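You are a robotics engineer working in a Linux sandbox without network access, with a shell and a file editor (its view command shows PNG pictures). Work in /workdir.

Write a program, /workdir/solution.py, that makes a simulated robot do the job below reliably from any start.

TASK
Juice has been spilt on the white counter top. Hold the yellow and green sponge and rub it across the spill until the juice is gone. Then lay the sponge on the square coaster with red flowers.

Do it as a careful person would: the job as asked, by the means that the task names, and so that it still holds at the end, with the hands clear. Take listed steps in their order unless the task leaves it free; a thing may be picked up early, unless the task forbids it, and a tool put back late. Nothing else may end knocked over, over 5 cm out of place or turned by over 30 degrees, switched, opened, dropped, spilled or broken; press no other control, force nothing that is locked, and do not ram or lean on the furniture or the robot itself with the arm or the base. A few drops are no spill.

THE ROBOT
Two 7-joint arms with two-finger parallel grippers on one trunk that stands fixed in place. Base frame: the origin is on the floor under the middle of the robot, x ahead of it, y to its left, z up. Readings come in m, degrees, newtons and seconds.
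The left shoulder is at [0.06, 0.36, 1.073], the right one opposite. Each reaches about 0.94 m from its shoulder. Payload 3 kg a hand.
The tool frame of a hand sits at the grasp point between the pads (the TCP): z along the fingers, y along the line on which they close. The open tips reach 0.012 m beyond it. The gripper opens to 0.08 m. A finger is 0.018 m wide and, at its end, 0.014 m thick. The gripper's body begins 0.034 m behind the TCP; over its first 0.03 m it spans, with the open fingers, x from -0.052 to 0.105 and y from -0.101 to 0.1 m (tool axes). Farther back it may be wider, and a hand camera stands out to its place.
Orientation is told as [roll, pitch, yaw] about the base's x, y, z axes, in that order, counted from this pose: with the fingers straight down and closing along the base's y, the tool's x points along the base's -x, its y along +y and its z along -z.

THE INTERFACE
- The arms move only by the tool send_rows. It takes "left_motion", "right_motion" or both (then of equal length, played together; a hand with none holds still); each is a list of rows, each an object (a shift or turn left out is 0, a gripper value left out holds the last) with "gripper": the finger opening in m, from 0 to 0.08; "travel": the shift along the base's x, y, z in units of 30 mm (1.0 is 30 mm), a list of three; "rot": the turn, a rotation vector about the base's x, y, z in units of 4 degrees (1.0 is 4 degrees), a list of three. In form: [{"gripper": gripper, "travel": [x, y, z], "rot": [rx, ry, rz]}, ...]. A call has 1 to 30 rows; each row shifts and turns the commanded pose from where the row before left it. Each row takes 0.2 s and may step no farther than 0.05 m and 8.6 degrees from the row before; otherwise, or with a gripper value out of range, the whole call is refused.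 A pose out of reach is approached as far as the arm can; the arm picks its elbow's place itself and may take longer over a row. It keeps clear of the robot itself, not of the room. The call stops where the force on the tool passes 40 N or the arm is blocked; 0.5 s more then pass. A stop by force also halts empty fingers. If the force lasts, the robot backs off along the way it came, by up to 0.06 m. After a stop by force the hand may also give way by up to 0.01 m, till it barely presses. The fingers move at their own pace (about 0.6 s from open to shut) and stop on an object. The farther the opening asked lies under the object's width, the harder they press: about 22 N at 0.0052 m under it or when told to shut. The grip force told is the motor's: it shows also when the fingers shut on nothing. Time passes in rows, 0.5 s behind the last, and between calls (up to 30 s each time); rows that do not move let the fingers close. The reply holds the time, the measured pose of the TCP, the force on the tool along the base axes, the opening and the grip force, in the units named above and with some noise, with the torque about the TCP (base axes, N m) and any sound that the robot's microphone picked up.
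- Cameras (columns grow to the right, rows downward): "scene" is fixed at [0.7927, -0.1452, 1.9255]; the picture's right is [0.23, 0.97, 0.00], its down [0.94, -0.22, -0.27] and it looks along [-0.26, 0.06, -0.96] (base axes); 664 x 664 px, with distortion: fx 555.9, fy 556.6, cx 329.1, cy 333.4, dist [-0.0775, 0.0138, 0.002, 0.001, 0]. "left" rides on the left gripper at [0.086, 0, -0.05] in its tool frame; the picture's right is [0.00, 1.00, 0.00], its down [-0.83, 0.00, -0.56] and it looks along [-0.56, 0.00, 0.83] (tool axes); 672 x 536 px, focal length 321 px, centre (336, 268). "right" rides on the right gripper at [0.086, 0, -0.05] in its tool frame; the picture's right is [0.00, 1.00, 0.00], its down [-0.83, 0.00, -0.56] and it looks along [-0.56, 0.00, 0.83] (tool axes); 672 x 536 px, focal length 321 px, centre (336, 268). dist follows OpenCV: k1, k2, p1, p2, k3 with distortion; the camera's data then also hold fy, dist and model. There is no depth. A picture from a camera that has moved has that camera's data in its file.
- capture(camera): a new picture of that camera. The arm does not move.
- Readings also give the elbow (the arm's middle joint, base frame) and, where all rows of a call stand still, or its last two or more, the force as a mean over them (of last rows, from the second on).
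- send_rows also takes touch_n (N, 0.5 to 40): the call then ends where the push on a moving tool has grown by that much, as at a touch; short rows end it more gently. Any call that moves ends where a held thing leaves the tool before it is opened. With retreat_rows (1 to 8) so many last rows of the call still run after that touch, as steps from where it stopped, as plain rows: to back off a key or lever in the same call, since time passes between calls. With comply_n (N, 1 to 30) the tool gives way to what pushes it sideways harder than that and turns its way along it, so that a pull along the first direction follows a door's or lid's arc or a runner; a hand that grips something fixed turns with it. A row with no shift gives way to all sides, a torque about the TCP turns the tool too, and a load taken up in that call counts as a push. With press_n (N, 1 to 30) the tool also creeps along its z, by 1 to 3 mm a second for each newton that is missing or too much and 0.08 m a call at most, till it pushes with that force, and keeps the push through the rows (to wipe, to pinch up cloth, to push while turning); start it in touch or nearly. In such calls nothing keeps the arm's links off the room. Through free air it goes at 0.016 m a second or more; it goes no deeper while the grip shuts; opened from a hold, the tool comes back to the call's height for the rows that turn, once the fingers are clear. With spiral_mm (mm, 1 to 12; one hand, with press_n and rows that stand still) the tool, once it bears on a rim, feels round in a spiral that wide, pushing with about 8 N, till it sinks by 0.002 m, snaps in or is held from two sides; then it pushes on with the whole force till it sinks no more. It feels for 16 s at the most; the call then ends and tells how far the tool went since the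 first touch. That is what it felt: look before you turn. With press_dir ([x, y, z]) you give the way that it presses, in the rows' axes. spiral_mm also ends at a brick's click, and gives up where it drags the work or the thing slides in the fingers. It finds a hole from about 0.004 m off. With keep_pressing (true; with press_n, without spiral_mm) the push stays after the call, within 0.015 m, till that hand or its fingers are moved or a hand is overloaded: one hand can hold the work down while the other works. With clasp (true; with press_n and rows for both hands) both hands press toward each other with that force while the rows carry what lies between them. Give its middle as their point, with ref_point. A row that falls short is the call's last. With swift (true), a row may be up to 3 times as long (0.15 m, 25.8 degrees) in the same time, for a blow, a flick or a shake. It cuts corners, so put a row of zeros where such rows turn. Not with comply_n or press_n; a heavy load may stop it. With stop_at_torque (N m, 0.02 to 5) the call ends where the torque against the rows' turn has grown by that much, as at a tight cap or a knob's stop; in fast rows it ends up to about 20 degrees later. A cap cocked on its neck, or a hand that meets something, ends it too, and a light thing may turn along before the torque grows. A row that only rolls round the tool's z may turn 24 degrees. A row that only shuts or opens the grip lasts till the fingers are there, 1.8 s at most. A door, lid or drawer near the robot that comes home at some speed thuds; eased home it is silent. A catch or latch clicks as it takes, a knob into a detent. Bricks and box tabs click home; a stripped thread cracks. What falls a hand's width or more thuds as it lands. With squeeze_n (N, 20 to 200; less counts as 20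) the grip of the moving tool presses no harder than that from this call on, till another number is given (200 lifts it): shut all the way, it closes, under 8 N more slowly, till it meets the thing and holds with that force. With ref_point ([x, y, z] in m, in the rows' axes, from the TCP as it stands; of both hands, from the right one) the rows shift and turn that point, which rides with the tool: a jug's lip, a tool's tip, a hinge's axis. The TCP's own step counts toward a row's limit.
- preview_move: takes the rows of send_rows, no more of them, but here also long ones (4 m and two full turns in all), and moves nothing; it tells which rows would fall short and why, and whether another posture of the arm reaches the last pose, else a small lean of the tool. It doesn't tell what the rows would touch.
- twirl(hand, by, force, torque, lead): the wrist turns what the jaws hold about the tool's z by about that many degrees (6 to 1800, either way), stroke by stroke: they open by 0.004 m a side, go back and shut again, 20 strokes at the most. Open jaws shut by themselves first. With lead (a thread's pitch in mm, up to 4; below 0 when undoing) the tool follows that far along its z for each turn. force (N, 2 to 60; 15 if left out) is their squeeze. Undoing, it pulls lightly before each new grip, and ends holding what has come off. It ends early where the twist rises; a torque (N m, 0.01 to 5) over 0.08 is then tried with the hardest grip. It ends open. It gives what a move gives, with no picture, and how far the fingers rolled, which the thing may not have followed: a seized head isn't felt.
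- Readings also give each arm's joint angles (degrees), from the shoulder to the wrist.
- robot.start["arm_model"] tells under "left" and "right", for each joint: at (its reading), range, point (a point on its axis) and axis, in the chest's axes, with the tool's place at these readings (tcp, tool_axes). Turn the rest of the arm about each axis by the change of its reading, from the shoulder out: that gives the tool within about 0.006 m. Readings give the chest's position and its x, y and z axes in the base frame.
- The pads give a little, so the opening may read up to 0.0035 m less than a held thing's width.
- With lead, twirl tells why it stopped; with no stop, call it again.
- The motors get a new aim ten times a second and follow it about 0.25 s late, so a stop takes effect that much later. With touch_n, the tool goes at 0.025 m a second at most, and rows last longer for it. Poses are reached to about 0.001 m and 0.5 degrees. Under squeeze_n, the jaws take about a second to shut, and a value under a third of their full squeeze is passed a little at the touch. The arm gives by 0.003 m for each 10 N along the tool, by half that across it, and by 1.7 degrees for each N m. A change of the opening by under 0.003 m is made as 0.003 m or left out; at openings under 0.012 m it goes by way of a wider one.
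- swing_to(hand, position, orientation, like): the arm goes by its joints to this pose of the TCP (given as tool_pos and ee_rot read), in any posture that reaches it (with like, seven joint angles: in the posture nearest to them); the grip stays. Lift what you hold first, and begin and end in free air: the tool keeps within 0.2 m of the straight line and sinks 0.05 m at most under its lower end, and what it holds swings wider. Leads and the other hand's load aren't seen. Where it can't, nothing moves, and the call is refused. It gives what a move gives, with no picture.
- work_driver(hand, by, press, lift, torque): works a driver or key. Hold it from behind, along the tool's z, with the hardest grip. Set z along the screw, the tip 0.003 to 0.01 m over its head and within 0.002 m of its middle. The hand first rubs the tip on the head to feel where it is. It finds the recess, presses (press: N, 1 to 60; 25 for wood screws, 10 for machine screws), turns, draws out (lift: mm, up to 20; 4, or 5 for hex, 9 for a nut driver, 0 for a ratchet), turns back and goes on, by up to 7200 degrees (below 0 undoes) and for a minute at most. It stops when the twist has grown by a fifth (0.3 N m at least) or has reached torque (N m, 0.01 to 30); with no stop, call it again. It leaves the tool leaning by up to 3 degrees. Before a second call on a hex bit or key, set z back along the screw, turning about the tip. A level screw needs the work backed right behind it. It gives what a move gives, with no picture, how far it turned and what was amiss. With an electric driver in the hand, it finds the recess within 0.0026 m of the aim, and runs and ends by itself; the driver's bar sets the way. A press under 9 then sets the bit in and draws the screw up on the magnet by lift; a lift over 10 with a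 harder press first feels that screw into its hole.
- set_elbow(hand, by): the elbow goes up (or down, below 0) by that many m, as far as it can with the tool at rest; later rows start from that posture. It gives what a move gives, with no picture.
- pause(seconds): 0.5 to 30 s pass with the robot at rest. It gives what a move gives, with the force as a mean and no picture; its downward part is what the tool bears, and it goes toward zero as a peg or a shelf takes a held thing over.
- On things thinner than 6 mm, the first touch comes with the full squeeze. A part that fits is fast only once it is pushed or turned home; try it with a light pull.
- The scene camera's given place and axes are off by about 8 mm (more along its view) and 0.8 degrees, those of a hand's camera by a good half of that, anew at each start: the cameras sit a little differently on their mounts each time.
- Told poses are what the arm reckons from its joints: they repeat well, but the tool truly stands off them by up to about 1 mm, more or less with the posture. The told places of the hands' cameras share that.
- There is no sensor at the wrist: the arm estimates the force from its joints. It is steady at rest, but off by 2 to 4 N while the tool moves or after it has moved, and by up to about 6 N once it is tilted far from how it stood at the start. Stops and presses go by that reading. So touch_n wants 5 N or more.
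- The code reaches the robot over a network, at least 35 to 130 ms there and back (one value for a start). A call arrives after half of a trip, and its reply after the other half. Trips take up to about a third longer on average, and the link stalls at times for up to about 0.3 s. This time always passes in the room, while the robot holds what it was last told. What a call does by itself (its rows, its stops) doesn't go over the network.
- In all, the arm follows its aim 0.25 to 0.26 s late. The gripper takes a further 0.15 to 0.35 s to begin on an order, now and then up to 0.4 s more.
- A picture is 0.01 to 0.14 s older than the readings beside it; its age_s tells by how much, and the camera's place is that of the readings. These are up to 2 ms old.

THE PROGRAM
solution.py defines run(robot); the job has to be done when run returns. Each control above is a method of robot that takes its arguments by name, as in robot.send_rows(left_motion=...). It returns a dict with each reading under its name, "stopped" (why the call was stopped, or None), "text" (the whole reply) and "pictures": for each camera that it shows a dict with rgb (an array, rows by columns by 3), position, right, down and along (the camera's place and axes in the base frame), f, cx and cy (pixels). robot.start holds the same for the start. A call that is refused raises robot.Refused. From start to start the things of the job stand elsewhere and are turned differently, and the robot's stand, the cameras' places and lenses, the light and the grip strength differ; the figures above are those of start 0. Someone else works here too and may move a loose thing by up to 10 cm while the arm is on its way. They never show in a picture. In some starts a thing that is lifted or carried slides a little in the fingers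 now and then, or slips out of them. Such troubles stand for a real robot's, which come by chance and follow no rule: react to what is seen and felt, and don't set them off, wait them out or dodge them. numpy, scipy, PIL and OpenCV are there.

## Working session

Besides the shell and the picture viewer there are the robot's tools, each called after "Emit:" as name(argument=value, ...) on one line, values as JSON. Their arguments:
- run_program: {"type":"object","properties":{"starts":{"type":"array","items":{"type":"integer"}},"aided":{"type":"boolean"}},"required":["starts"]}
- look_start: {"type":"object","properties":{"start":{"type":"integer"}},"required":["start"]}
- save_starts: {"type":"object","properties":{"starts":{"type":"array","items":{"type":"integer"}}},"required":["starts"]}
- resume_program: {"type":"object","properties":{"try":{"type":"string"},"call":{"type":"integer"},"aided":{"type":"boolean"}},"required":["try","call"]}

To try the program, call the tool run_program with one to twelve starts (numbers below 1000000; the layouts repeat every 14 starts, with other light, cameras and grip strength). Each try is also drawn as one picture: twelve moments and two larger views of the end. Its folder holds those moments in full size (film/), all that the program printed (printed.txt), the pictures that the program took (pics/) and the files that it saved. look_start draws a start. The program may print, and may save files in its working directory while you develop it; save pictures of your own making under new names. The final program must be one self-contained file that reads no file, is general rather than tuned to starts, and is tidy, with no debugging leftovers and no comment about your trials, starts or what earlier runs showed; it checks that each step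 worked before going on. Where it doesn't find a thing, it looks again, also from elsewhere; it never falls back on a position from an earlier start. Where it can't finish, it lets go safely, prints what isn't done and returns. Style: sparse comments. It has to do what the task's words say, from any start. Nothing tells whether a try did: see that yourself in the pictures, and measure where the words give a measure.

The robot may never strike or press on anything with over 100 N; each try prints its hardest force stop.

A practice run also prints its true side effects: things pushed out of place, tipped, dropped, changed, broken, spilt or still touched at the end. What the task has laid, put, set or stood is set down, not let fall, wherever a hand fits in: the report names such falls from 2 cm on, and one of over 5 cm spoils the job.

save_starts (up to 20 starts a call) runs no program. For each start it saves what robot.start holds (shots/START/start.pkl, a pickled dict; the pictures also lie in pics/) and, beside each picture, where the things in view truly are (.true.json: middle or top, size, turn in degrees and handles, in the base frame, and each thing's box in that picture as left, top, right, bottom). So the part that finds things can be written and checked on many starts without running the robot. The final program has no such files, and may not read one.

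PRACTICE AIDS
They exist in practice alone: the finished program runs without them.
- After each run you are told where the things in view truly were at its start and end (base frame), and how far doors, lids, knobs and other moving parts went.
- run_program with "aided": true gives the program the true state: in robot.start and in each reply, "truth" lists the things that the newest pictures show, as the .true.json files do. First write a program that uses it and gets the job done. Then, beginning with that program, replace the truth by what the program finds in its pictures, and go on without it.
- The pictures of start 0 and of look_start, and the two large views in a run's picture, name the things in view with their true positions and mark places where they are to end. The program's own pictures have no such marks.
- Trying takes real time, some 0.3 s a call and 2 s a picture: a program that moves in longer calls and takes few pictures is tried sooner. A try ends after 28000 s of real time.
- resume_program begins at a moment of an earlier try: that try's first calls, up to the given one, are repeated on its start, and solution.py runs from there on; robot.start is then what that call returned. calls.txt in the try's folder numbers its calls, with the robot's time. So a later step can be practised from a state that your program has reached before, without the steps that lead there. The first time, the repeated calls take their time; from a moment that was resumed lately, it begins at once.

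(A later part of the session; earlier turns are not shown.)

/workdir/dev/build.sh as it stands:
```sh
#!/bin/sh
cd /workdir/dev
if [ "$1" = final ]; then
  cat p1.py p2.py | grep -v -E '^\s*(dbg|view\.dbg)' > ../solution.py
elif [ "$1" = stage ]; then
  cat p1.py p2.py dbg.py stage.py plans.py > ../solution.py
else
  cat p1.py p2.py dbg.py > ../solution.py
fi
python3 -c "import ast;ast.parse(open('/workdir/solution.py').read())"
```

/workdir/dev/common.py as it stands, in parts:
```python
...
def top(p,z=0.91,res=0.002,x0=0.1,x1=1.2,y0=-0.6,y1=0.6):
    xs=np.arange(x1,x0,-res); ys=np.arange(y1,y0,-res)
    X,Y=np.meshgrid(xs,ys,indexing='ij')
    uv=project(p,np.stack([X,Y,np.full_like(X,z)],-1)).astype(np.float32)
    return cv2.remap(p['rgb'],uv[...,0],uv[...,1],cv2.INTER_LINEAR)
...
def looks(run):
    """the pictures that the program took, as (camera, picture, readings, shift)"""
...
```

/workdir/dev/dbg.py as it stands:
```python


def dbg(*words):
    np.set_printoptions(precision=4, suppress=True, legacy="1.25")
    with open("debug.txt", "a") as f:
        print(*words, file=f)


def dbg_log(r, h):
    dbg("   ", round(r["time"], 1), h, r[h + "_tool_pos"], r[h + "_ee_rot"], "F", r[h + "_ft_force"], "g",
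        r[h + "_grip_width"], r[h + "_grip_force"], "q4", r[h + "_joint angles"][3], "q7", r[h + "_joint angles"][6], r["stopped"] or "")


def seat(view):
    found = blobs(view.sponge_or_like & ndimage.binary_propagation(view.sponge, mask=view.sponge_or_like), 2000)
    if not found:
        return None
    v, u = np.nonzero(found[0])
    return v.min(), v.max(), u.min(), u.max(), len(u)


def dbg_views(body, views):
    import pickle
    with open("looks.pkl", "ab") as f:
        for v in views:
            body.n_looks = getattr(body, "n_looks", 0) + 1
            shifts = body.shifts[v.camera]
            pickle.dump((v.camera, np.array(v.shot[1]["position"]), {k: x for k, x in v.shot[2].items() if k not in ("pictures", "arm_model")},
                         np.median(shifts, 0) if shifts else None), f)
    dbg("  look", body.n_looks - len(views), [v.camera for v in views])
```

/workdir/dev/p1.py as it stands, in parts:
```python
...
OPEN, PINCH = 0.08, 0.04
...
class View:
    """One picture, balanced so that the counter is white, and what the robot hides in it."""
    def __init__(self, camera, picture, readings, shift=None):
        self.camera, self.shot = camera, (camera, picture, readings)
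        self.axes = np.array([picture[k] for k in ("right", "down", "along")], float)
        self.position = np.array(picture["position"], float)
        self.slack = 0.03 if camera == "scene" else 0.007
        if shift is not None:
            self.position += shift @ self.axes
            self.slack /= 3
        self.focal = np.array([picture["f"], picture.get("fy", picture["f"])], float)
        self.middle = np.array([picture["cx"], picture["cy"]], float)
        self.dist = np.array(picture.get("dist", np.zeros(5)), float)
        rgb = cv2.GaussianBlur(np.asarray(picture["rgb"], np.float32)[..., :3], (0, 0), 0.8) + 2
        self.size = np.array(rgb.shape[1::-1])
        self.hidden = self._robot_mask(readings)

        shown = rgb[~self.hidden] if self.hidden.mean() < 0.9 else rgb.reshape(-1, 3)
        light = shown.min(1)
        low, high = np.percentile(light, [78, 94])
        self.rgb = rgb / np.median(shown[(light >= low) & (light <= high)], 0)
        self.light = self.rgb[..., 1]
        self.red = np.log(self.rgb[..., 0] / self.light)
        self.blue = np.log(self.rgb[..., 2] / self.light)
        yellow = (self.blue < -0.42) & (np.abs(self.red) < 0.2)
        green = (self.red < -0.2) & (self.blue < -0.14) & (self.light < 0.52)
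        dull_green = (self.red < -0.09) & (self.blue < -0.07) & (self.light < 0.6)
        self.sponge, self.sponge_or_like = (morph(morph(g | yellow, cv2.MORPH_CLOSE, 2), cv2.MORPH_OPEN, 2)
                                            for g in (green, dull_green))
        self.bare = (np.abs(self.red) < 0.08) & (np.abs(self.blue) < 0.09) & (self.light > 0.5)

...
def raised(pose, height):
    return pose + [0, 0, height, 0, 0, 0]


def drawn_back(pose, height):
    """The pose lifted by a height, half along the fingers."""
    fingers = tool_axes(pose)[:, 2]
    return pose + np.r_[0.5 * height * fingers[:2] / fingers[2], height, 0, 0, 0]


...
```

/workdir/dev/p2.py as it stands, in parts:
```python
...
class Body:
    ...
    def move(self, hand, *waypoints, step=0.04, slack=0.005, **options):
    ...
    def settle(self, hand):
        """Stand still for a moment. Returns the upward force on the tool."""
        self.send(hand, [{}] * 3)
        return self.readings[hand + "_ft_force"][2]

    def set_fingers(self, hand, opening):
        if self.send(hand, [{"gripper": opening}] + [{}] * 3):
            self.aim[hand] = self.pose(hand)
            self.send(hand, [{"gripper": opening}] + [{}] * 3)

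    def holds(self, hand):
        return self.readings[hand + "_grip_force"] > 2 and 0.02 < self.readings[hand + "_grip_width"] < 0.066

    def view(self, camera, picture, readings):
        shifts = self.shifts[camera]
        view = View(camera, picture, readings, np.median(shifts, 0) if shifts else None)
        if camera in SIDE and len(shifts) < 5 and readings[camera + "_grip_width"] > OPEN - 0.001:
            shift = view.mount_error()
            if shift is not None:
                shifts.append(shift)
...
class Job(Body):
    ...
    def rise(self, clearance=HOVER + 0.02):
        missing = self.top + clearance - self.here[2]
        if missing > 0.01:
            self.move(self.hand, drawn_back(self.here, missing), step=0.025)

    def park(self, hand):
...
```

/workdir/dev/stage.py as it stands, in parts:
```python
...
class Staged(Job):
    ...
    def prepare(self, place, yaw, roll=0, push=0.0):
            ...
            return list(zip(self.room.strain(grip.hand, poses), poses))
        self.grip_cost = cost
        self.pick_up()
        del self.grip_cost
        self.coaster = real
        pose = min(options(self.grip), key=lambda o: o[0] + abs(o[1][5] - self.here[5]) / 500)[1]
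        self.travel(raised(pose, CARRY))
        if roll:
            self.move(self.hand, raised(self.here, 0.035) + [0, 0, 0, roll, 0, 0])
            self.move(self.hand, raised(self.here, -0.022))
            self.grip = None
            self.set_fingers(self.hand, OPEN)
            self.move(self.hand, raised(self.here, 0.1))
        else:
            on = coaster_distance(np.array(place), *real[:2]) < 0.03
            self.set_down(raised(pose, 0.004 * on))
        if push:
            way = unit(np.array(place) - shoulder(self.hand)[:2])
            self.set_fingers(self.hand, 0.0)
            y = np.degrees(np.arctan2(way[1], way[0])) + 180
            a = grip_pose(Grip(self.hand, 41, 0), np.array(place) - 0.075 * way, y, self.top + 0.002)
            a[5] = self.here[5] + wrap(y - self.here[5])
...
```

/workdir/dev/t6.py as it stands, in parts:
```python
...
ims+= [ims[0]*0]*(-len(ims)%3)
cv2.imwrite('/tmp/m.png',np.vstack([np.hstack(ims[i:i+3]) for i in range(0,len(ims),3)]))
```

Emit:
run_program(starts=[14,16,17,19,21,22], aided=true)

```text
start 14: the program ran to its end; ended at 127 s after 104 calls; force stops 0; side effects: none; picture: runs/011_start14/film.png
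truly, at the start (base frame, m): sponge middle [0.839, -0.343, 0.926]; floral coaster middle [0.46, 0.136, 0.912], turned 33.0 degrees; tape end middle [0.624, 0.383, 1.016], its own corners [[0.662, 0.371, 1.032], [0.601, 0.416, 1.003], [0.586, 0.396, 1.003], [0.647, 0.351, 1.032]], 100% lying open; tape hub middle [0.674, 0.347, 0.989], turned 54.0 degrees; tape roll middle [0.674, 0.347, 0.988], turned 54.0 degrees; tape dispenser middle [0.668, 0.351, 0.961], turned -36.0 degrees; gumball middle [0.702, 0.446, 1.022], turned -45.0 degrees; gumball middle [0.716, 0.44, 1.021], turned -45.0 degrees; gumball middle [0.732, 0.435, 1.028], turned -45.0 degrees; gumball middle [0.693, 0.457, 1.021], turned -45.0 degrees; gumball machine lid middle [0.724, 0.475, 1.107], turned -123.0 degrees; gumball middle [0.73, 0.45, 1.031], turned -45.0 degrees; gumball middle [0.708, 0.456, 1.011], turned -45.0 degrees; gumball middle [0.734, 0.445, 1.017], turned -45.0 degrees; gumball middle [0.721, 0.45, 1.011], turned -45.0 degrees; gumball middle [0.746, 0.442, 1.027], turned -45.0 degrees
truly, at the end (base frame, m): sponge middle [0.407, 0.135, 0.931]; floral coaster middle [0.408, 0.129, 0.912], turned 33.0 degrees; tape end middle [0.624, 0.383, 1.016], its own corners [[0.662, 0.371, 1.032], [0.601, 0.416, 1.003], [0.586, 0.396, 1.003], [0.647, 0.351, 1.032]], 100% lying open; gumball machine lid middle [0.724, 0.475, 1.107], turned -123.0 degrees
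truly, parts that move: top left unit drawer slides from 0 (shut) to 475 (open) mm: 0 at the start, 0 to 0 on the way, 0 at the end; second left unit drawer slides from 0 (shut) to 475 (open) mm: 0 at the start, 0 to 0 on the way, 0 at the end; tear bar turns from 0 (shut) to 35 (open) degrees: -0.4 at the start, -0.4 to -0.4 on the way, -0.4 at the end; first stirring spring turns from 0 (shut) to 100 (open) degrees: -0 at the start, -0 to -0 on the way, -0 at the end
STAGE sponge_far (-0.07, 0.07, 30)
STAGE slip lay travel 1
Setback: stopped in row 3 (right hand): the held thing left the tool
Done. unused: {}

start 16: the program ran to its end; ended at 104 s after 84 calls; force stops 0; side effects: none; picture: runs/011_start16/film.png
truly, at the start (base frame, m): sponge middle [0.743, -0.183, 0.926]; floral coaster middle [0.487, 0.1, 0.912], turned 37.0 degrees; tape end middle [0.624, 0.312, 1.016], its own corners [[0.662, 0.3, 1.032], [0.601, 0.345, 1.003], [0.586, 0.325, 1.003], [0.647, 0.28, 1.032]], 100% lying open; tape hub middle [0.674, 0.276, 0.989], turned 54.0 degrees; tape roll middle [0.674, 0.276, 0.988], turned 54.0 degrees; tape dispenser middle [0.668, 0.28, 0.961], turned -36.0 degrees; gumball middle [0.702, 0.375, 1.022], turned -45.0 degrees; gumball middle [0.716, 0.369, 1.021], turned -45.0 degrees; gumball machine lid middle [0.724, 0.404, 1.107], turned -123.0 degrees; gumball middle [0.732, 0.364, 1.028], turned -45.0 degrees; gumball middle [0.693, 0.386, 1.021], turned -45.0 degrees; gumball middle [0.73, 0.379, 1.031], turned -45.0 degrees; gumball middle [0.708, 0.385, 1.011], turned -45.0 degrees; gumball middle [0.734, 0.374, 1.017], turned -45.0 degrees; gumball middle [0.721, 0.379, 1.011], turned -45.0 degrees; gumball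 middle [0.746, 0.371, 1.027], turned -45.0 degrees
truly, at the end (base frame, m): sponge middle [0.489, 0.099, 0.931]; floral coaster middle [0.487, 0.1, 0.912], turned 37.0 degrees; gumball machine lid middle [0.724, 0.404, 1.107], turned -123.0 degrees; tape end middle [0.624, 0.312, 1.016], its own corners [[0.662, 0.3, 1.032], [0.601, 0.345, 1.003], [0.586, 0.325, 1.003], [0.647, 0.28, 1.032]], 100% lying open
truly, parts that move: top left unit drawer slides from 0 (shut) to 475 (open) mm: 0 at the start, 0 to 0 on the way, 0 at the end; tear bar turns from 0 (shut) to 35 (open) degrees: -0.5 at the start, -0.5 to -0.5 on the way, -0.5 at the end; second left unit drawer slides from 0 (shut) to 475 (open) mm: 0 at the start, 0 to 0 on the way, 0 at the end
STAGE sponge_late (0, 0.035, 0)
Setback: stopped in row 7 (right hand): the force on the tool changed by as much as was asked; the commanded pose now lies on the row's line, as far along as the tool got
STAGE coaster_early [ 0.07 -0.07]
Done. unused: {}

start 17: the program ran to its end; ended at 141 s after 106 calls; force stops 0; side effects: none; picture: runs/011_start17/film.png
truly, at the start (base frame, m): sponge middle [0.592, -0.119, 0.926]; floral coaster middle [0.378, 0.1, 0.912], turned -41.0 degrees; tape end middle [0.589, 0.348, 1.016], its own corners [[0.627, 0.335, 1.032], [0.566, 0.38, 1.003], [0.551, 0.36, 1.003], [0.612, 0.315, 1.032]], 100% lying open; tape hub middle [0.639, 0.311, 0.989], turned 54.0 degrees; tape roll middle [0.639, 0.311, 0.988], turned 54.0 degrees; tape dispenser middle [0.633, 0.315, 0.961], turned -36.0 degrees; gumball machine lid middle [0.688, 0.439, 1.107], turned -123.0 degrees; gumball middle [0.667, 0.41, 1.022], turned -45.0 degrees; gumball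 middle [0.681, 0.404, 1.021], turned -45.0 degrees; gumball middle [0.697, 0.399, 1.028], turned -45.0 degrees; gumball middle [0.657, 0.422, 1.021], turned -45.0 degrees; gumball middle [0.695, 0.414, 1.031], turned -45.0 degrees; gumball middle [0.71, 0.407, 1.027], turned -45.0 degrees; gumball middle [0.699, 0.409, 1.017], turned -45.0 degrees; first stirring spring middle [0.688, 0.425, 1.024], turned to -0.0 degrees (shut 0.0, open 100.0); gumball middle [0.668, 0.443, 1.029], turned -45.0 degrees
truly, at the end (base frame, m): sponge middle [0.38, 0.102, 0.931]; floral coaster middle [0.378, 0.1, 0.912], turned -41.0 degrees; gumball machine lid middle [0.688, 0.439, 1.107], turned -123.0 degrees; tape end middle [0.589, 0.348, 1.016], its own corners [[0.627, 0.335, 1.032], [0.566, 0.38, 1.003], [0.551, 0.36, 1.003], [0.612, 0.315, 1.032]], 100% lying open; gumball middle [0.652, 0.455, 1.026], turned -45.0 degrees; gumball middle [0.661, 0.467, 1.025], turned -45.0 degrees; gumball middle [0.656, 0.442, 1.02], turned -45.0 degrees; gumball middle [0.657, 0.422, 1.021], turned -45.0 degrees; gumball middle [0.671, 0.463, 1.035], turned -45.0 degrees; gumball middle [0.668, 0.443, 1.029], turned -45.0 degrees; gumball middle [0.674, 0.477, 1.03], turned -45.0 degrees
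truly, parts that move: first stirring spring turns from 0 (shut) to 100 (open) degrees: -0 at the start, -0 to -0 on the way, -0 at the end; left cupboard door turns from 0 (shut) to 108 (open) degrees: 0 at the start, 0 to 0 on the way, 0 at the end; tear bar turns from 0 (shut) to 35 (open) degrees: -0.5 at the start, -0.5 to -0.5 on the way, -0.5 at the end
STAGE slip wipe strokes 1
Setback: the sponge sits badly in the fingers
STAGE coaster_late [ 0.05 -0.07]
Done. unused: {}

start 19: the program ran to its end; ended at 143 s after 121 calls; force stops 0; side effects: none; picture: runs/011_start19/film.png
truly, at the start (base frame, m): sponge middle [0.8, -0.106, 0.926]; floral coaster middle [0.493, -0.022, 0.912], turned 17.0 degrees; tape end middle [0.589, 0.348, 1.016], its own corners [[0.626, 0.336, 1.032], [0.565, 0.381, 1.003], [0.551, 0.361, 1.003], [0.612, 0.316, 1.032]], 100% lying open; tape hub middle [0.638, 0.311, 0.989], turned 54.0 degrees; tape roll middle [0.638, 0.311, 0.988], turned 54.0 degrees; tape dispenser middle [0.633, 0.315, 0.961], turned -36.0 degrees; gumball middle [0.667, 0.411, 1.022], turned -45.0 degrees; gumball middle [0.681, 0.404, 1.021], turned -45.0 degrees; gumball middle [0.697, 0.399, 1.028], turned -45.0 degrees; gumball machine lid middle [0.688, 0.44, 1.107], turned -123.0 degrees; gumball middle [0.657, 0.422, 1.021], turned -45.0 degrees; gumball middle [0.695, 0.415, 1.031], turned -45.0 degrees; gumball middle [0.672, 0.42, 1.011], turned -45.0 degrees; gumball middle [0.699, 0.409, 1.017], turned -45.0 degrees; gumball middle [0.686, 0.414, 1.011], turned -45.0 degrees; gumball middle [0.71, 0.407, 1.027], turned -45.0 degrees
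truly, at the end (base frame, m): sponge middle [0.492, -0.019, 0.931]; floral coaster middle [0.493, -0.022, 0.912], turned 17.0 degrees; gumball machine lid middle [0.688, 0.44, 1.107], turned -123.0 degrees; tape end middle [0.589, 0.348, 1.016], its own corners [[0.626, 0.336, 1.032], [0.565, 0.381, 1.003], [0.551, 0.361, 1.003], [0.612, 0.316, 1.032]], 100% lying open; gumball middle [0.652, 0.455, 1.026], turned -45.0 degrees; gumball middle [0.66, 0.467, 1.025], turned -45.0 degrees; gumball middle [0.656, 0.442, 1.02], turned -45.0 degrees; gumball middle [0.657, 0.422, 1.021], turned -45.0 degrees; gumball middle [0.671, 0.463, 1.035], turned -45.0 degrees; gumball middle [0.667, 0.443, 1.029], turned -45.0 degrees; gumball middle [0.674, 0.478, 1.03], turned -45.0 degrees
truly, parts that move: tear bar turns from 0 (shut) to 35 (open) degrees: -0.4 at the start, -0.4 to -0.4 on the way, -0.4 at the end; top left unit drawer slides from 0 (shut) to 475 (open) mm: 0 at the start, 0 to 0 on the way, 0 at the end
STAGE sponge_far (0.1, 0, -40)
STAGE slip wipe travel 1
Setback: stopped in row 3 (right hand): the held thing left the tool
STAGE coaster_late [0.   0.03]
Setback: the sponge lies 0.028 m off the coaster's middle
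Done. unused: {}

start 21: the program ran to its end; ended at 155 s after 123 calls; force stops 0; side effects: none; picture: runs/011_start21/film.png
truly, at the start (base frame, m): sponge middle [0.699, -0.255, 0.926]; floral coaster middle [0.43, 0.042, 0.912], turned 17.0 degrees; tape end middle [0.66, 0.277, 1.016], its own corners [[0.697, 0.265, 1.032], [0.636, 0.31, 1.003], [0.621, 0.29, 1.003], [0.683, 0.245, 1.032]], 100% lying open; tape hub middle [0.709, 0.24, 0.989], turned 54.0 degrees; tape roll middle [0.709, 0.24, 0.988], turned 54.0 degrees; tape dispenser middle [0.704, 0.244, 0.961], turned -36.0 degrees; gumball machine lid middle [0.759, 0.369, 1.107], turned -123.0 degrees; gumball middle [0.738, 0.34, 1.022], turned -45.0 degrees; gumball middle [0.728, 0.351, 1.021], turned -45.0 degrees; gumball middle [0.751, 0.333, 1.021], turned -45.0 degrees; gumball middle [0.767, 0.328, 1.028], turned -45.0 degrees; gumball middle [0.766, 0.344, 1.031], turned -45.0 degrees; gumball middle [0.743, 0.349, 1.011], turned -45.0 degrees; gumball middle [0.727, 0.371, 1.02], turned -45.0 degrees; gumball middle [0.734, 0.361, 1.011], turned -45.0 degrees; gumball middle [0.757, 0.343, 1.011], turned -45.0 degrees
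truly, at the end (base frame, m): sponge middle [0.429, 0.046, 0.931]; floral coaster middle [0.43, 0.042, 0.912], turned 17.0 degrees
truly, parts that move: top left unit drawer slides from 0 (shut) to 475 (open) mm: 0 at the start, 0 to 0 on the way, 0 at the end; tear bar turns from 0 (shut) to 35 (open) degrees: -0.4 at the start, -0.4 to -0.4 on the way, -0.4 at the end
STAGE sponge_late (0.03, 0, 0)
Setback: the sponge sits badly in the fingers
STAGE slip wipe stand_aside 1
Setback: stopped in row 3 (right hand): the held thing left the tool
Done. unused: {}

start 22: the program ran to its end; ended at 110 s after 92 calls; force stops 0; side effects: none; picture: runs/011_start22/film.png
truly, at the start (base frame, m): sponge middle [0.767, -0.086, 0.926]; floral coaster middle [0.326, 0.094, 0.912], turned 168.0 degrees; tape end middle [0.589, 0.348, 1.016], its own corners [[0.627, 0.335, 1.032], [0.566, 0.38, 1.003], [0.551, 0.36, 1.003], [0.612, 0.315, 1.032]], 100% lying open; tape hub middle [0.639, 0.311, 0.989], turned 54.0 degrees; tape roll middle [0.639, 0.311, 0.988], turned 54.0 degrees; gumball machine lid middle [0.688, 0.439, 1.107], turned -123.0 degrees; gumball middle [0.667, 0.41, 1.022], turned -45.0 degrees; gumball middle [0.657, 0.422, 1.021], turned -45.0 degrees; gumball middle [0.681, 0.404, 1.021], turned -45.0 degrees; gumball middle [0.697, 0.399, 1.028], turned -45.0 degrees; tape dispenser middle [0.633, 0.315, 0.961], turned -36.0 degrees; gumball middle [0.656, 0.442, 1.02], turned -45.0 degrees; gumball middle [0.695, 0.414, 1.031], turned -45.0 degrees; gumball middle [0.668, 0.443, 1.029], turned -45.0 degrees; gumball middle [0.652, 0.455, 1.026], turned -45.0 degrees; gumball middle [0.672, 0.42, 1.011], turned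 -45.0 degrees
truly, at the end (base frame, m): sponge middle [0.327, 0.093, 0.931]; floral coaster middle [0.326, 0.094, 0.912], turned 168.0 degrees; gumball machine lid middle [0.688, 0.439, 1.107], turned -123.0 degrees; tape end middle [0.589, 0.348, 1.016], its own corners [[0.627, 0.335, 1.032], [0.566, 0.38, 1.003], [0.551, 0.36, 1.003], [0.612, 0.315, 1.032]], 100% lying open; gumball middle [0.652, 0.455, 1.026], turned -45.0 degrees; gumball middle [0.661, 0.467, 1.025], turned -45.0 degrees; gumball middle [0.656, 0.442, 1.02], turned -45.0 degrees; gumball middle [0.657, 0.422, 1.021], turned -45.0 degrees; gumball middle [0.671, 0.463, 1.035], turned -45.0 degrees; gumball middle [0.668, 0.443, 1.029], turned -45.0 degrees; gumball middle [0.674, 0.477, 1.03], turned -45.0 degrees
truly, parts that move: tear bar turns from 0 (shut) to 35 (open) degrees: -0.5 at the start, -0.5 to -0.5 on the way, -0.5 at the end; top left unit drawer slides from 0 (shut) to 475 (open) mm: 0 at the start, 0 to 0 on the way, 0 at the end
STAGE sponge_late (0.0, 0.1, 0)
Setback: the right hand did not get to its place
Setback: the right hand did not get to its place
Setback: the right hand did not get to its place
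STAGE coaster_early [0.1 0. ]
Done. unused: {}
```

```bash
cd /workdir; grep -E "coaster|STAGE|Setback|laid|residue" runs/011_start14/debug.txt | cut -c1-260; echo; grep -n -B8 -A3 "Setback" runs/011_start22/debug.txt | grep -v "^[0-9]*-left_\|options" | cut -c1-150 | head -70
```

```text
  coaster [('scene', [0.463, 0.129], 0.0242, [0.85, 0.12, 1.0]), ('right', [0.462, 0.142], 0.0143, [0.63, 0.1, 1.0]), ('left', [0.457, 0.143], 0.0083, [0.67, 0.1, 1.0])]
STAGE sponge_far (-0.07, 0.07, 30)
  coaster [('scene', [0.454, 0.134], 0.0139, [0.85, 0.12, 1.0]), ('right', None, None, [0.0, 0.0, 0.0]), ('left', [0.456, 0.146], 0.0083, [0.63, 0.09, 1.0])]
  coaster [('scene', [0.454, 0.134], 0.0139, [0.82, 0.12, 1.0]), ('right', None, None, [0.1, 0.0, 0.01]), ('left', [0.456, 0.146], 0.0083, [0.72, 0.11, 1.0])]
  residue [('scene', 0, 1.0), ('right', 0, 0.0), ('left', 0, 1.0)]
STAGE slip lay travel 1
Setback: stopped in row 3 (right hand): the held thing left the tool
  coaster [('scene', None, None, [-0.07, 0.0, 0.64]), ('right', None, None, [0.29, 0.12, 0.81]), ('left', [0.406, 0.139], 0.0113, [0.43, 0.07, 0.5])]
  coaster [('scene', None, None, [0.04, 0.0, 0.48]), ('right', [0.405, 0.131], 0.007, [0.35, 0.03, 0.36]), ('left', [0.406, 0.137], 0.0178, [0.27, 0.01, 0.16])]
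  coaster [('right', [0.407, 0.131], 0.0056, [0.41, 0.0, 0.11]), ('scene', [0.403, 0.13], 0.0455, [0.19, 0.0, 0.09])]
laid Sponge(centre=array([0.4056, 0.1354, 0.9157]), yaw=39.40851778210334, lie='flat', sigma=0.0038093765655820766) Coaster(centre=array([0.4072, 0.1308]), yaw=34, sigma=0.005616176911776984, score=0.4064198) 0.0048421532758900505
  residue [('right', 0, 1.0), ('scene', 0, 0.34)]

14-    23.2 right [0.7622, -0.0835, 0.9716] [0.2, -10.3, -40.2] F [-0.7, -1.1, -0.2] g 0.08 0.1 q4 74.8 q7 71.4 
15-  look 7 ['right']
16-  close Sponge(centre=array([ 0.7659, -0.0857,  0.9112]), yaw=-39.97374150518721, lie='flat', sigma=0.0031970564368454892)
18-STAGE sponge_late (0.0, 0.1, 0)
19-    26.5 right [0.8067, -0.0302, 0.9653] [0.0, -10.1, -40.2] F [0.6, 2.0, -1.9] g 0.08 0.1 q4 22.4 q7 68.0 
20-    27.2 right [0.8063, -0.0288, 0.9648] [0.0, -10.1, -39.7] F [-0.6, -0.1, -3.0] g 0.08 0.0 q4 22.5 q7 67.6 
21:Setback: the right hand did not get to its place
22-    28.6 right [0.8063, -0.0289, 0.9648] [0.1, -10.1, -39.7] F [-0.6, -0.1, -3.0] g 0.08 0.0 q4 22.5 q7 67.6 
23-    29.6 right [0.8033, -0.0284, 0.9876] [0.1, -10.1, -39.7] F [-0.3, 0.6, -1.4] g 0.08 0.0 q4 25.4 q7 67.5 
24-    30.3 right [0.8013, -0.0292, 0.9971] [0.0, -10.1, -39.7] F [-0.2, -0.3, -2.8] g 0.08 0.1 q4 25.2 q7 67.4 
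25:Setback: the right hand did not get to its place
26-    31.6 right [0.8013, -0.0293, 0.9975] [0.0, -10.1, -39.7] F [-0.1, -0.1, -2.8] g 0.08 0.0 q4 25.2 q7 67.4 
27-    32.7 right [0.7979, -0.0281, 1.0143] [0.1, -10.2, -39.7] F [-0.2, 0.7, -1.7] g 0.08 0.2 q4 24.9 q7 67.2 
28-    33.5 right [0.7976, -0.0285, 1.019] [0.1, -10.2, -39.7] F [-0.5, -0.5, -1.7] g 0.08 0.0 q4 26.5 q7 67.3 
29:Setback: the right hand did not get to its place
30-    34.8 right [0.7975, -0.0282, 1.0194] [0.2, -10.2, -39.7] F [-0.7, -1.0, -0.9] g 0.08 0.0 q4 26.5 q7 67.3 
31-    35.8 right [0.7947, -0.0284, 1.0313] [0.2, -10.2, -39.7] F [0.5, 0.2, -1.4] g 0.08 0.1 q4 27.4 q7 67.0 
32-  look 8 ['scene', 'right', 'left']
```

View /workdir/runs/011_start14/film.png

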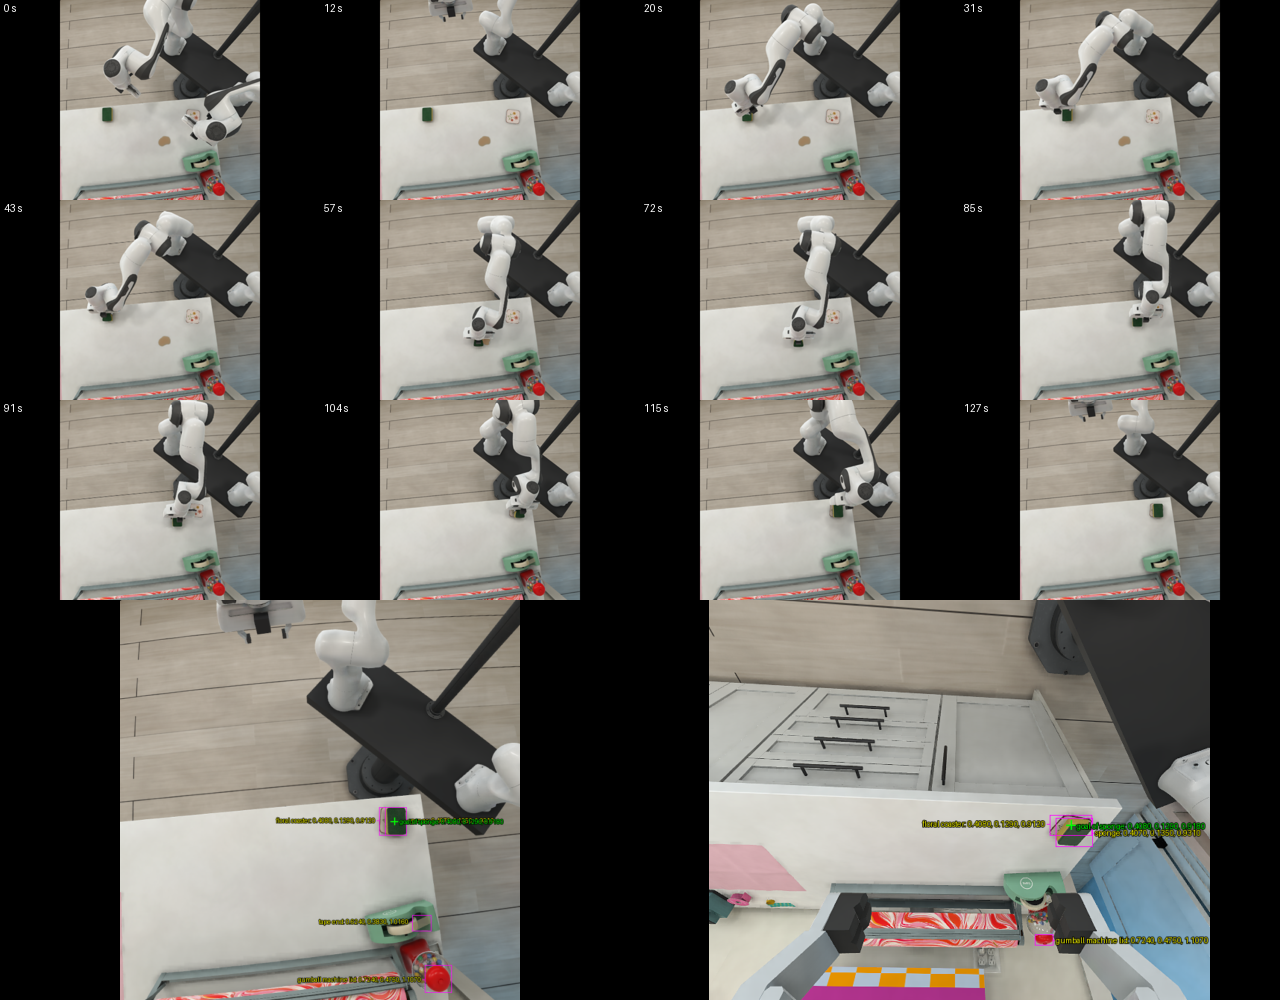

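```bash
cd /workdir; awk '/STAGE slip/{f=1} f' runs/011_start14/debug.txt | grep -v "^left_\|^time\|^ri\|options" | cut -c1-130 | head -32; cd dev; cat > t11.py <<'EOF'
import sys
from common import *
from p1 import *
L=looks(sys.argv[1]); a,b=int(sys.argv[2]),int(sys.argv[3]); cx,cy=float(sys.argv[4]),float(sys.argv[5])
ims=[]
for i,l in list(enumerate(L))[a:b]:
    v=View(*l)
    im=top(l[1]|{'position':v.position},0.912,0.001,cx-0.13,cx+0.13,cy-0.13,cy+0.13)[...,::-1].copy()[:260,:260]
    cv2.drawMarker(im,(130,130),(255,0,0),0,10)
    cv2.putText(im,f"{i} {l[0]} {l[2]['time']:.0f}s",(4,16),0,0.5,(0,0,255),1); ims.append(im)
ims+=[ims[0]*0]*(-len(ims)%5)
cv2.imwrite('/tmp/m.png',np.vstack([np.hstack(ims[i:i+5]) for i in range(0,len(ims),5)]))
EOF
python3 t11.py 011_start14 18 33 0.46 0.136
```

```text
STAGE slip lay travel 1
    78.2 right [0.5343, 0.0654, 0.962] [0.0, -19.0, 39.8] F [0.1, 1.1, 0.9] g 0.0748 0.0 q4 121.2 q7 -5.3 
    79.4 right [0.5153, 0.0824, 0.9623] [0.0, -19.0, 39.8] F [0.1, 1.7, -0.6] g 0.0748 0.0 q4 121.8 q7 -1.4 
    81.8 right [0.5158, 0.0822, 0.9827] [0.0, -19.0, 39.9] F [0.7, 1.1, -0.6] g 0.0398 0.0 q4 121.2 q7 -0.3 
  look 26 ['right']
    83.0 right [0.5158, 0.0822, 0.9827] [0.0, -19.0, 39.9] F [0.7, 1.1, -0.6] g 0.0398 0.1 q4 121.2 q7 -0.3 
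Setback: stopped in row 3 (right hand): the held thing left the tool
    85.0 right [0.5158, 0.0822, 0.9827] [0.0, -19.0, 39.9] F [0.6, 1.1, -0.5] g 0.0797 0.1 q4 121.2 q7 -0.3 
    86.0 right [0.509, 0.0768, 1.0317] [-0.1, -19.0, 39.9] F [0.5, 1.3, -0.7] g 0.0797 0.1 q4 120.9 q7 2.8 
  look 27 ['scene', 'right', 'left']
  route 0 [0. 3. 3. 3. 3.]
    89.5 right [0.5289, 0.0488, 1.0337] [0.1, -18.9, 40.3] F [0.6, 1.4, -1.4] g 0.0797 0.0 q4 121.6 q7 -2.5 
  look 30 ['right']
  close Sponge(centre=array([0.5491, 0.061 , 0.9117]), yaw=39.639359037932934, lie='flat', sigma=0.0036663442552352693)
    91.3 right [0.5395, 0.0527, 0.9726] [0.1, -18.8, 39.7] F [0.2, 1.2, -0.3] g 0.0797 0.1 q4 121.8 q7 -7.4 
  look 31 ['right']
  close Sponge(centre=array([0.5479, 0.0609, 0.9117]), yaw=39.69378539633478, lie='flat', sigma=0.004202191311533432)
    92.8 right [0.539, 0.0537, 0.9639] [0.0, -18.8, 39.7] F [0.2, 1.0, 0.1] g 0.0797 0.0 q4 122.0 q7 -7.7 
    94.7 right [0.5435, 0.0577, 0.9343] [0.0, -18.8, 39.8] F [-1.0, 0.5, -0.5] g 0.0797 0.0 q4 121.1 q7 -9.9 
    96.7 right [0.5433, 0.0574, 0.9348] [0.0, -18.9, 39.7] F [-0.4, 0.9, 2.2] g 0.041 6.8 q4 121.2 q7 -9.9 
  look 32 ['right']
  overlap 0.86
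    98.0 right [0.5434, 0.057, 0.9623] [0.0, -18.9, 39.8] F [0.6, 0.9, -0.5] g 0.0467 2.9 q4 120.8 q7 -7.9 
  look 33 ['right']
  overlap 0.78
  route 0 [0. 3. 3.]
    99.7 right [0.4513, 0.1385, 0.9616] [-0.1, -18.9, 40.1] F [0.0, 0.9, -0.7] g 0.041 6.0 q4 121.7 q7 10.4 
  look 34 ['right']
  overlap 0.76
  look 35 ['scene', 'right', 'left']
  coaster [('scene', None, None, [-0.07, 0.0, 0.64]), ('right', None, None, [0.29, 0.12, 0.81]), ('left', [0.406, 0.139], 0.0113, 
  route 0 [0. 3. 3.]
```

View /tmp/m.png

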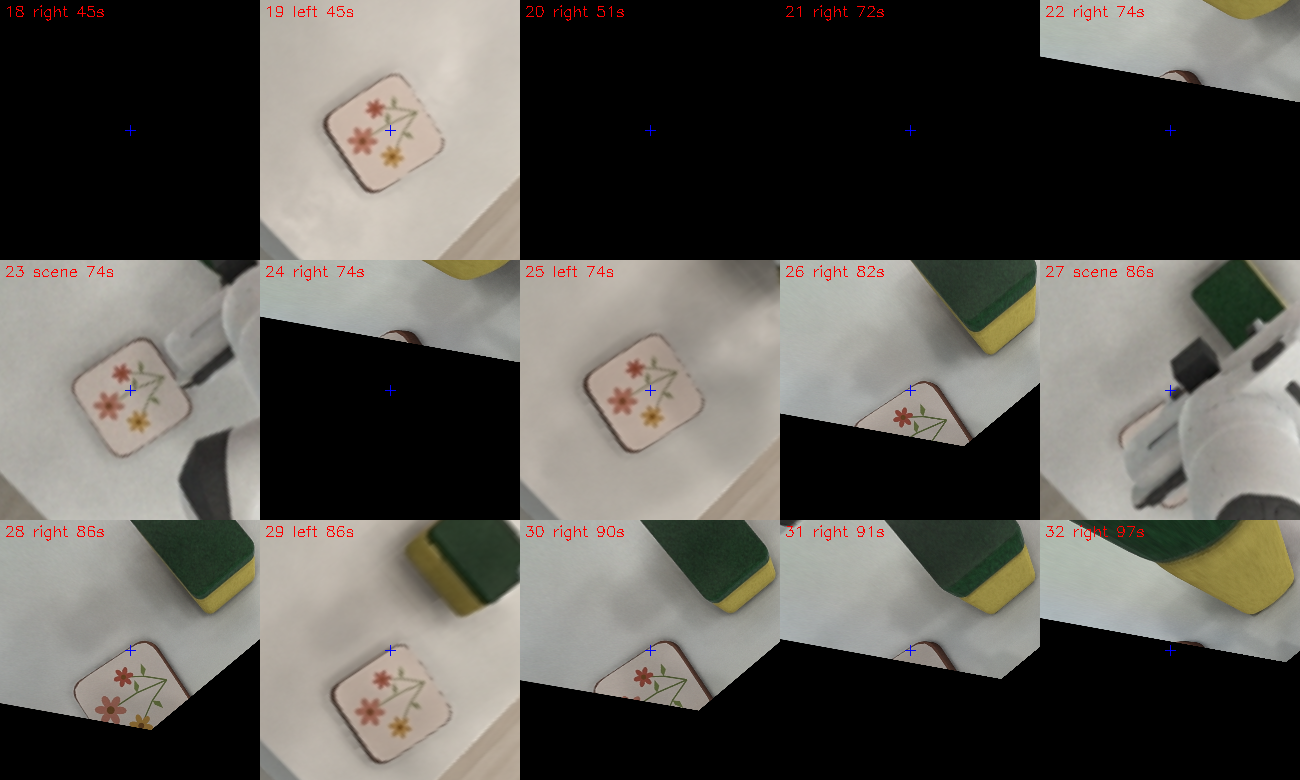

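```bash
cd /workdir; for d in runs/*; do awk -v d=$d '/ g 0\.0(4[3-9]|5|6)/ && /F \[/ {print d, $0}' $d/debug.txt 2>/dev/null | cut -c1-140; done | head; cd dev; python3 - <<'EOF'
s=open('p2.py').read()
s=s.replace('''    def holds(self, hand):
        return self.readings[hand + "_grip_force"] > 2 and 0.02 < self.readings[hand + "_grip_width"] < 0.066
''','''    def holds(self, hand):
        """Whether the fingers press on something, now or a moment later."""
        def pressing():
            return self.readings[hand + "_grip_force"] > 2 and 0.02 < self.readings[hand + "_grip_width"] < 0.066

        if not pressing():
            self.settle(hand)
        return pressing()
''')
s=s.replace('''            self.move(self.hand, drawn_back(self.here, missing), step=0.025)
''','''            self.move(self.hand, drawn_back(self.here, missing), step=0.025, slack=0.025)
''')
open('p2.py','w').write(s)
s=open('stage.py').read()
s=s.replace('''            self.move(self.hand, raised(self.here, 0.035) + [0, 0, 0, roll, 0, 0])
            self.move(self.hand, raised(self.here, -0.022))
            self.grip = None
            self.set_fingers(self.hand, OPEN)
            self.move(self.hand, raised(self.here, 0.1))
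''','''            back = raised(self.here, 0.08)
            self.move(self.hand, raised(self.here, 0.04))
            self.move(self.hand, self.here + [0, 0, 0, roll, 0, 0], step=0.02)
            self.grip = None
            self.set_fingers(self.hand, OPEN)
            self.move(self.hand, raised(self.here, 0.05), back)
''')
open('stage.py','w').write(s)
EOF
cat > plans.py <<'EOF'
PLANS = {
    7: {"prepare": ((0.80, -0.22), 100, 0, 0.12)},
    4: {"prepare": ((0.90, -0.2), 10, 0, 0.08)},
    2: {"prepare": ((0.68, -0.15), 10, 58)},
    5: {"prepare": ((0.55, -0.02), 60)},
    10: {"prepare": ((0.89, 0.08), 20)},
}
EOF
sh build.sh stage
```

```text
runs/011_start14     98.0 right [0.5434, 0.057, 0.9623] [0.0, -18.9, 39.8] F [0.6, 0.9, -0.5] g 0.0467 2.9 q4 120.8 q7 -7.9 
```

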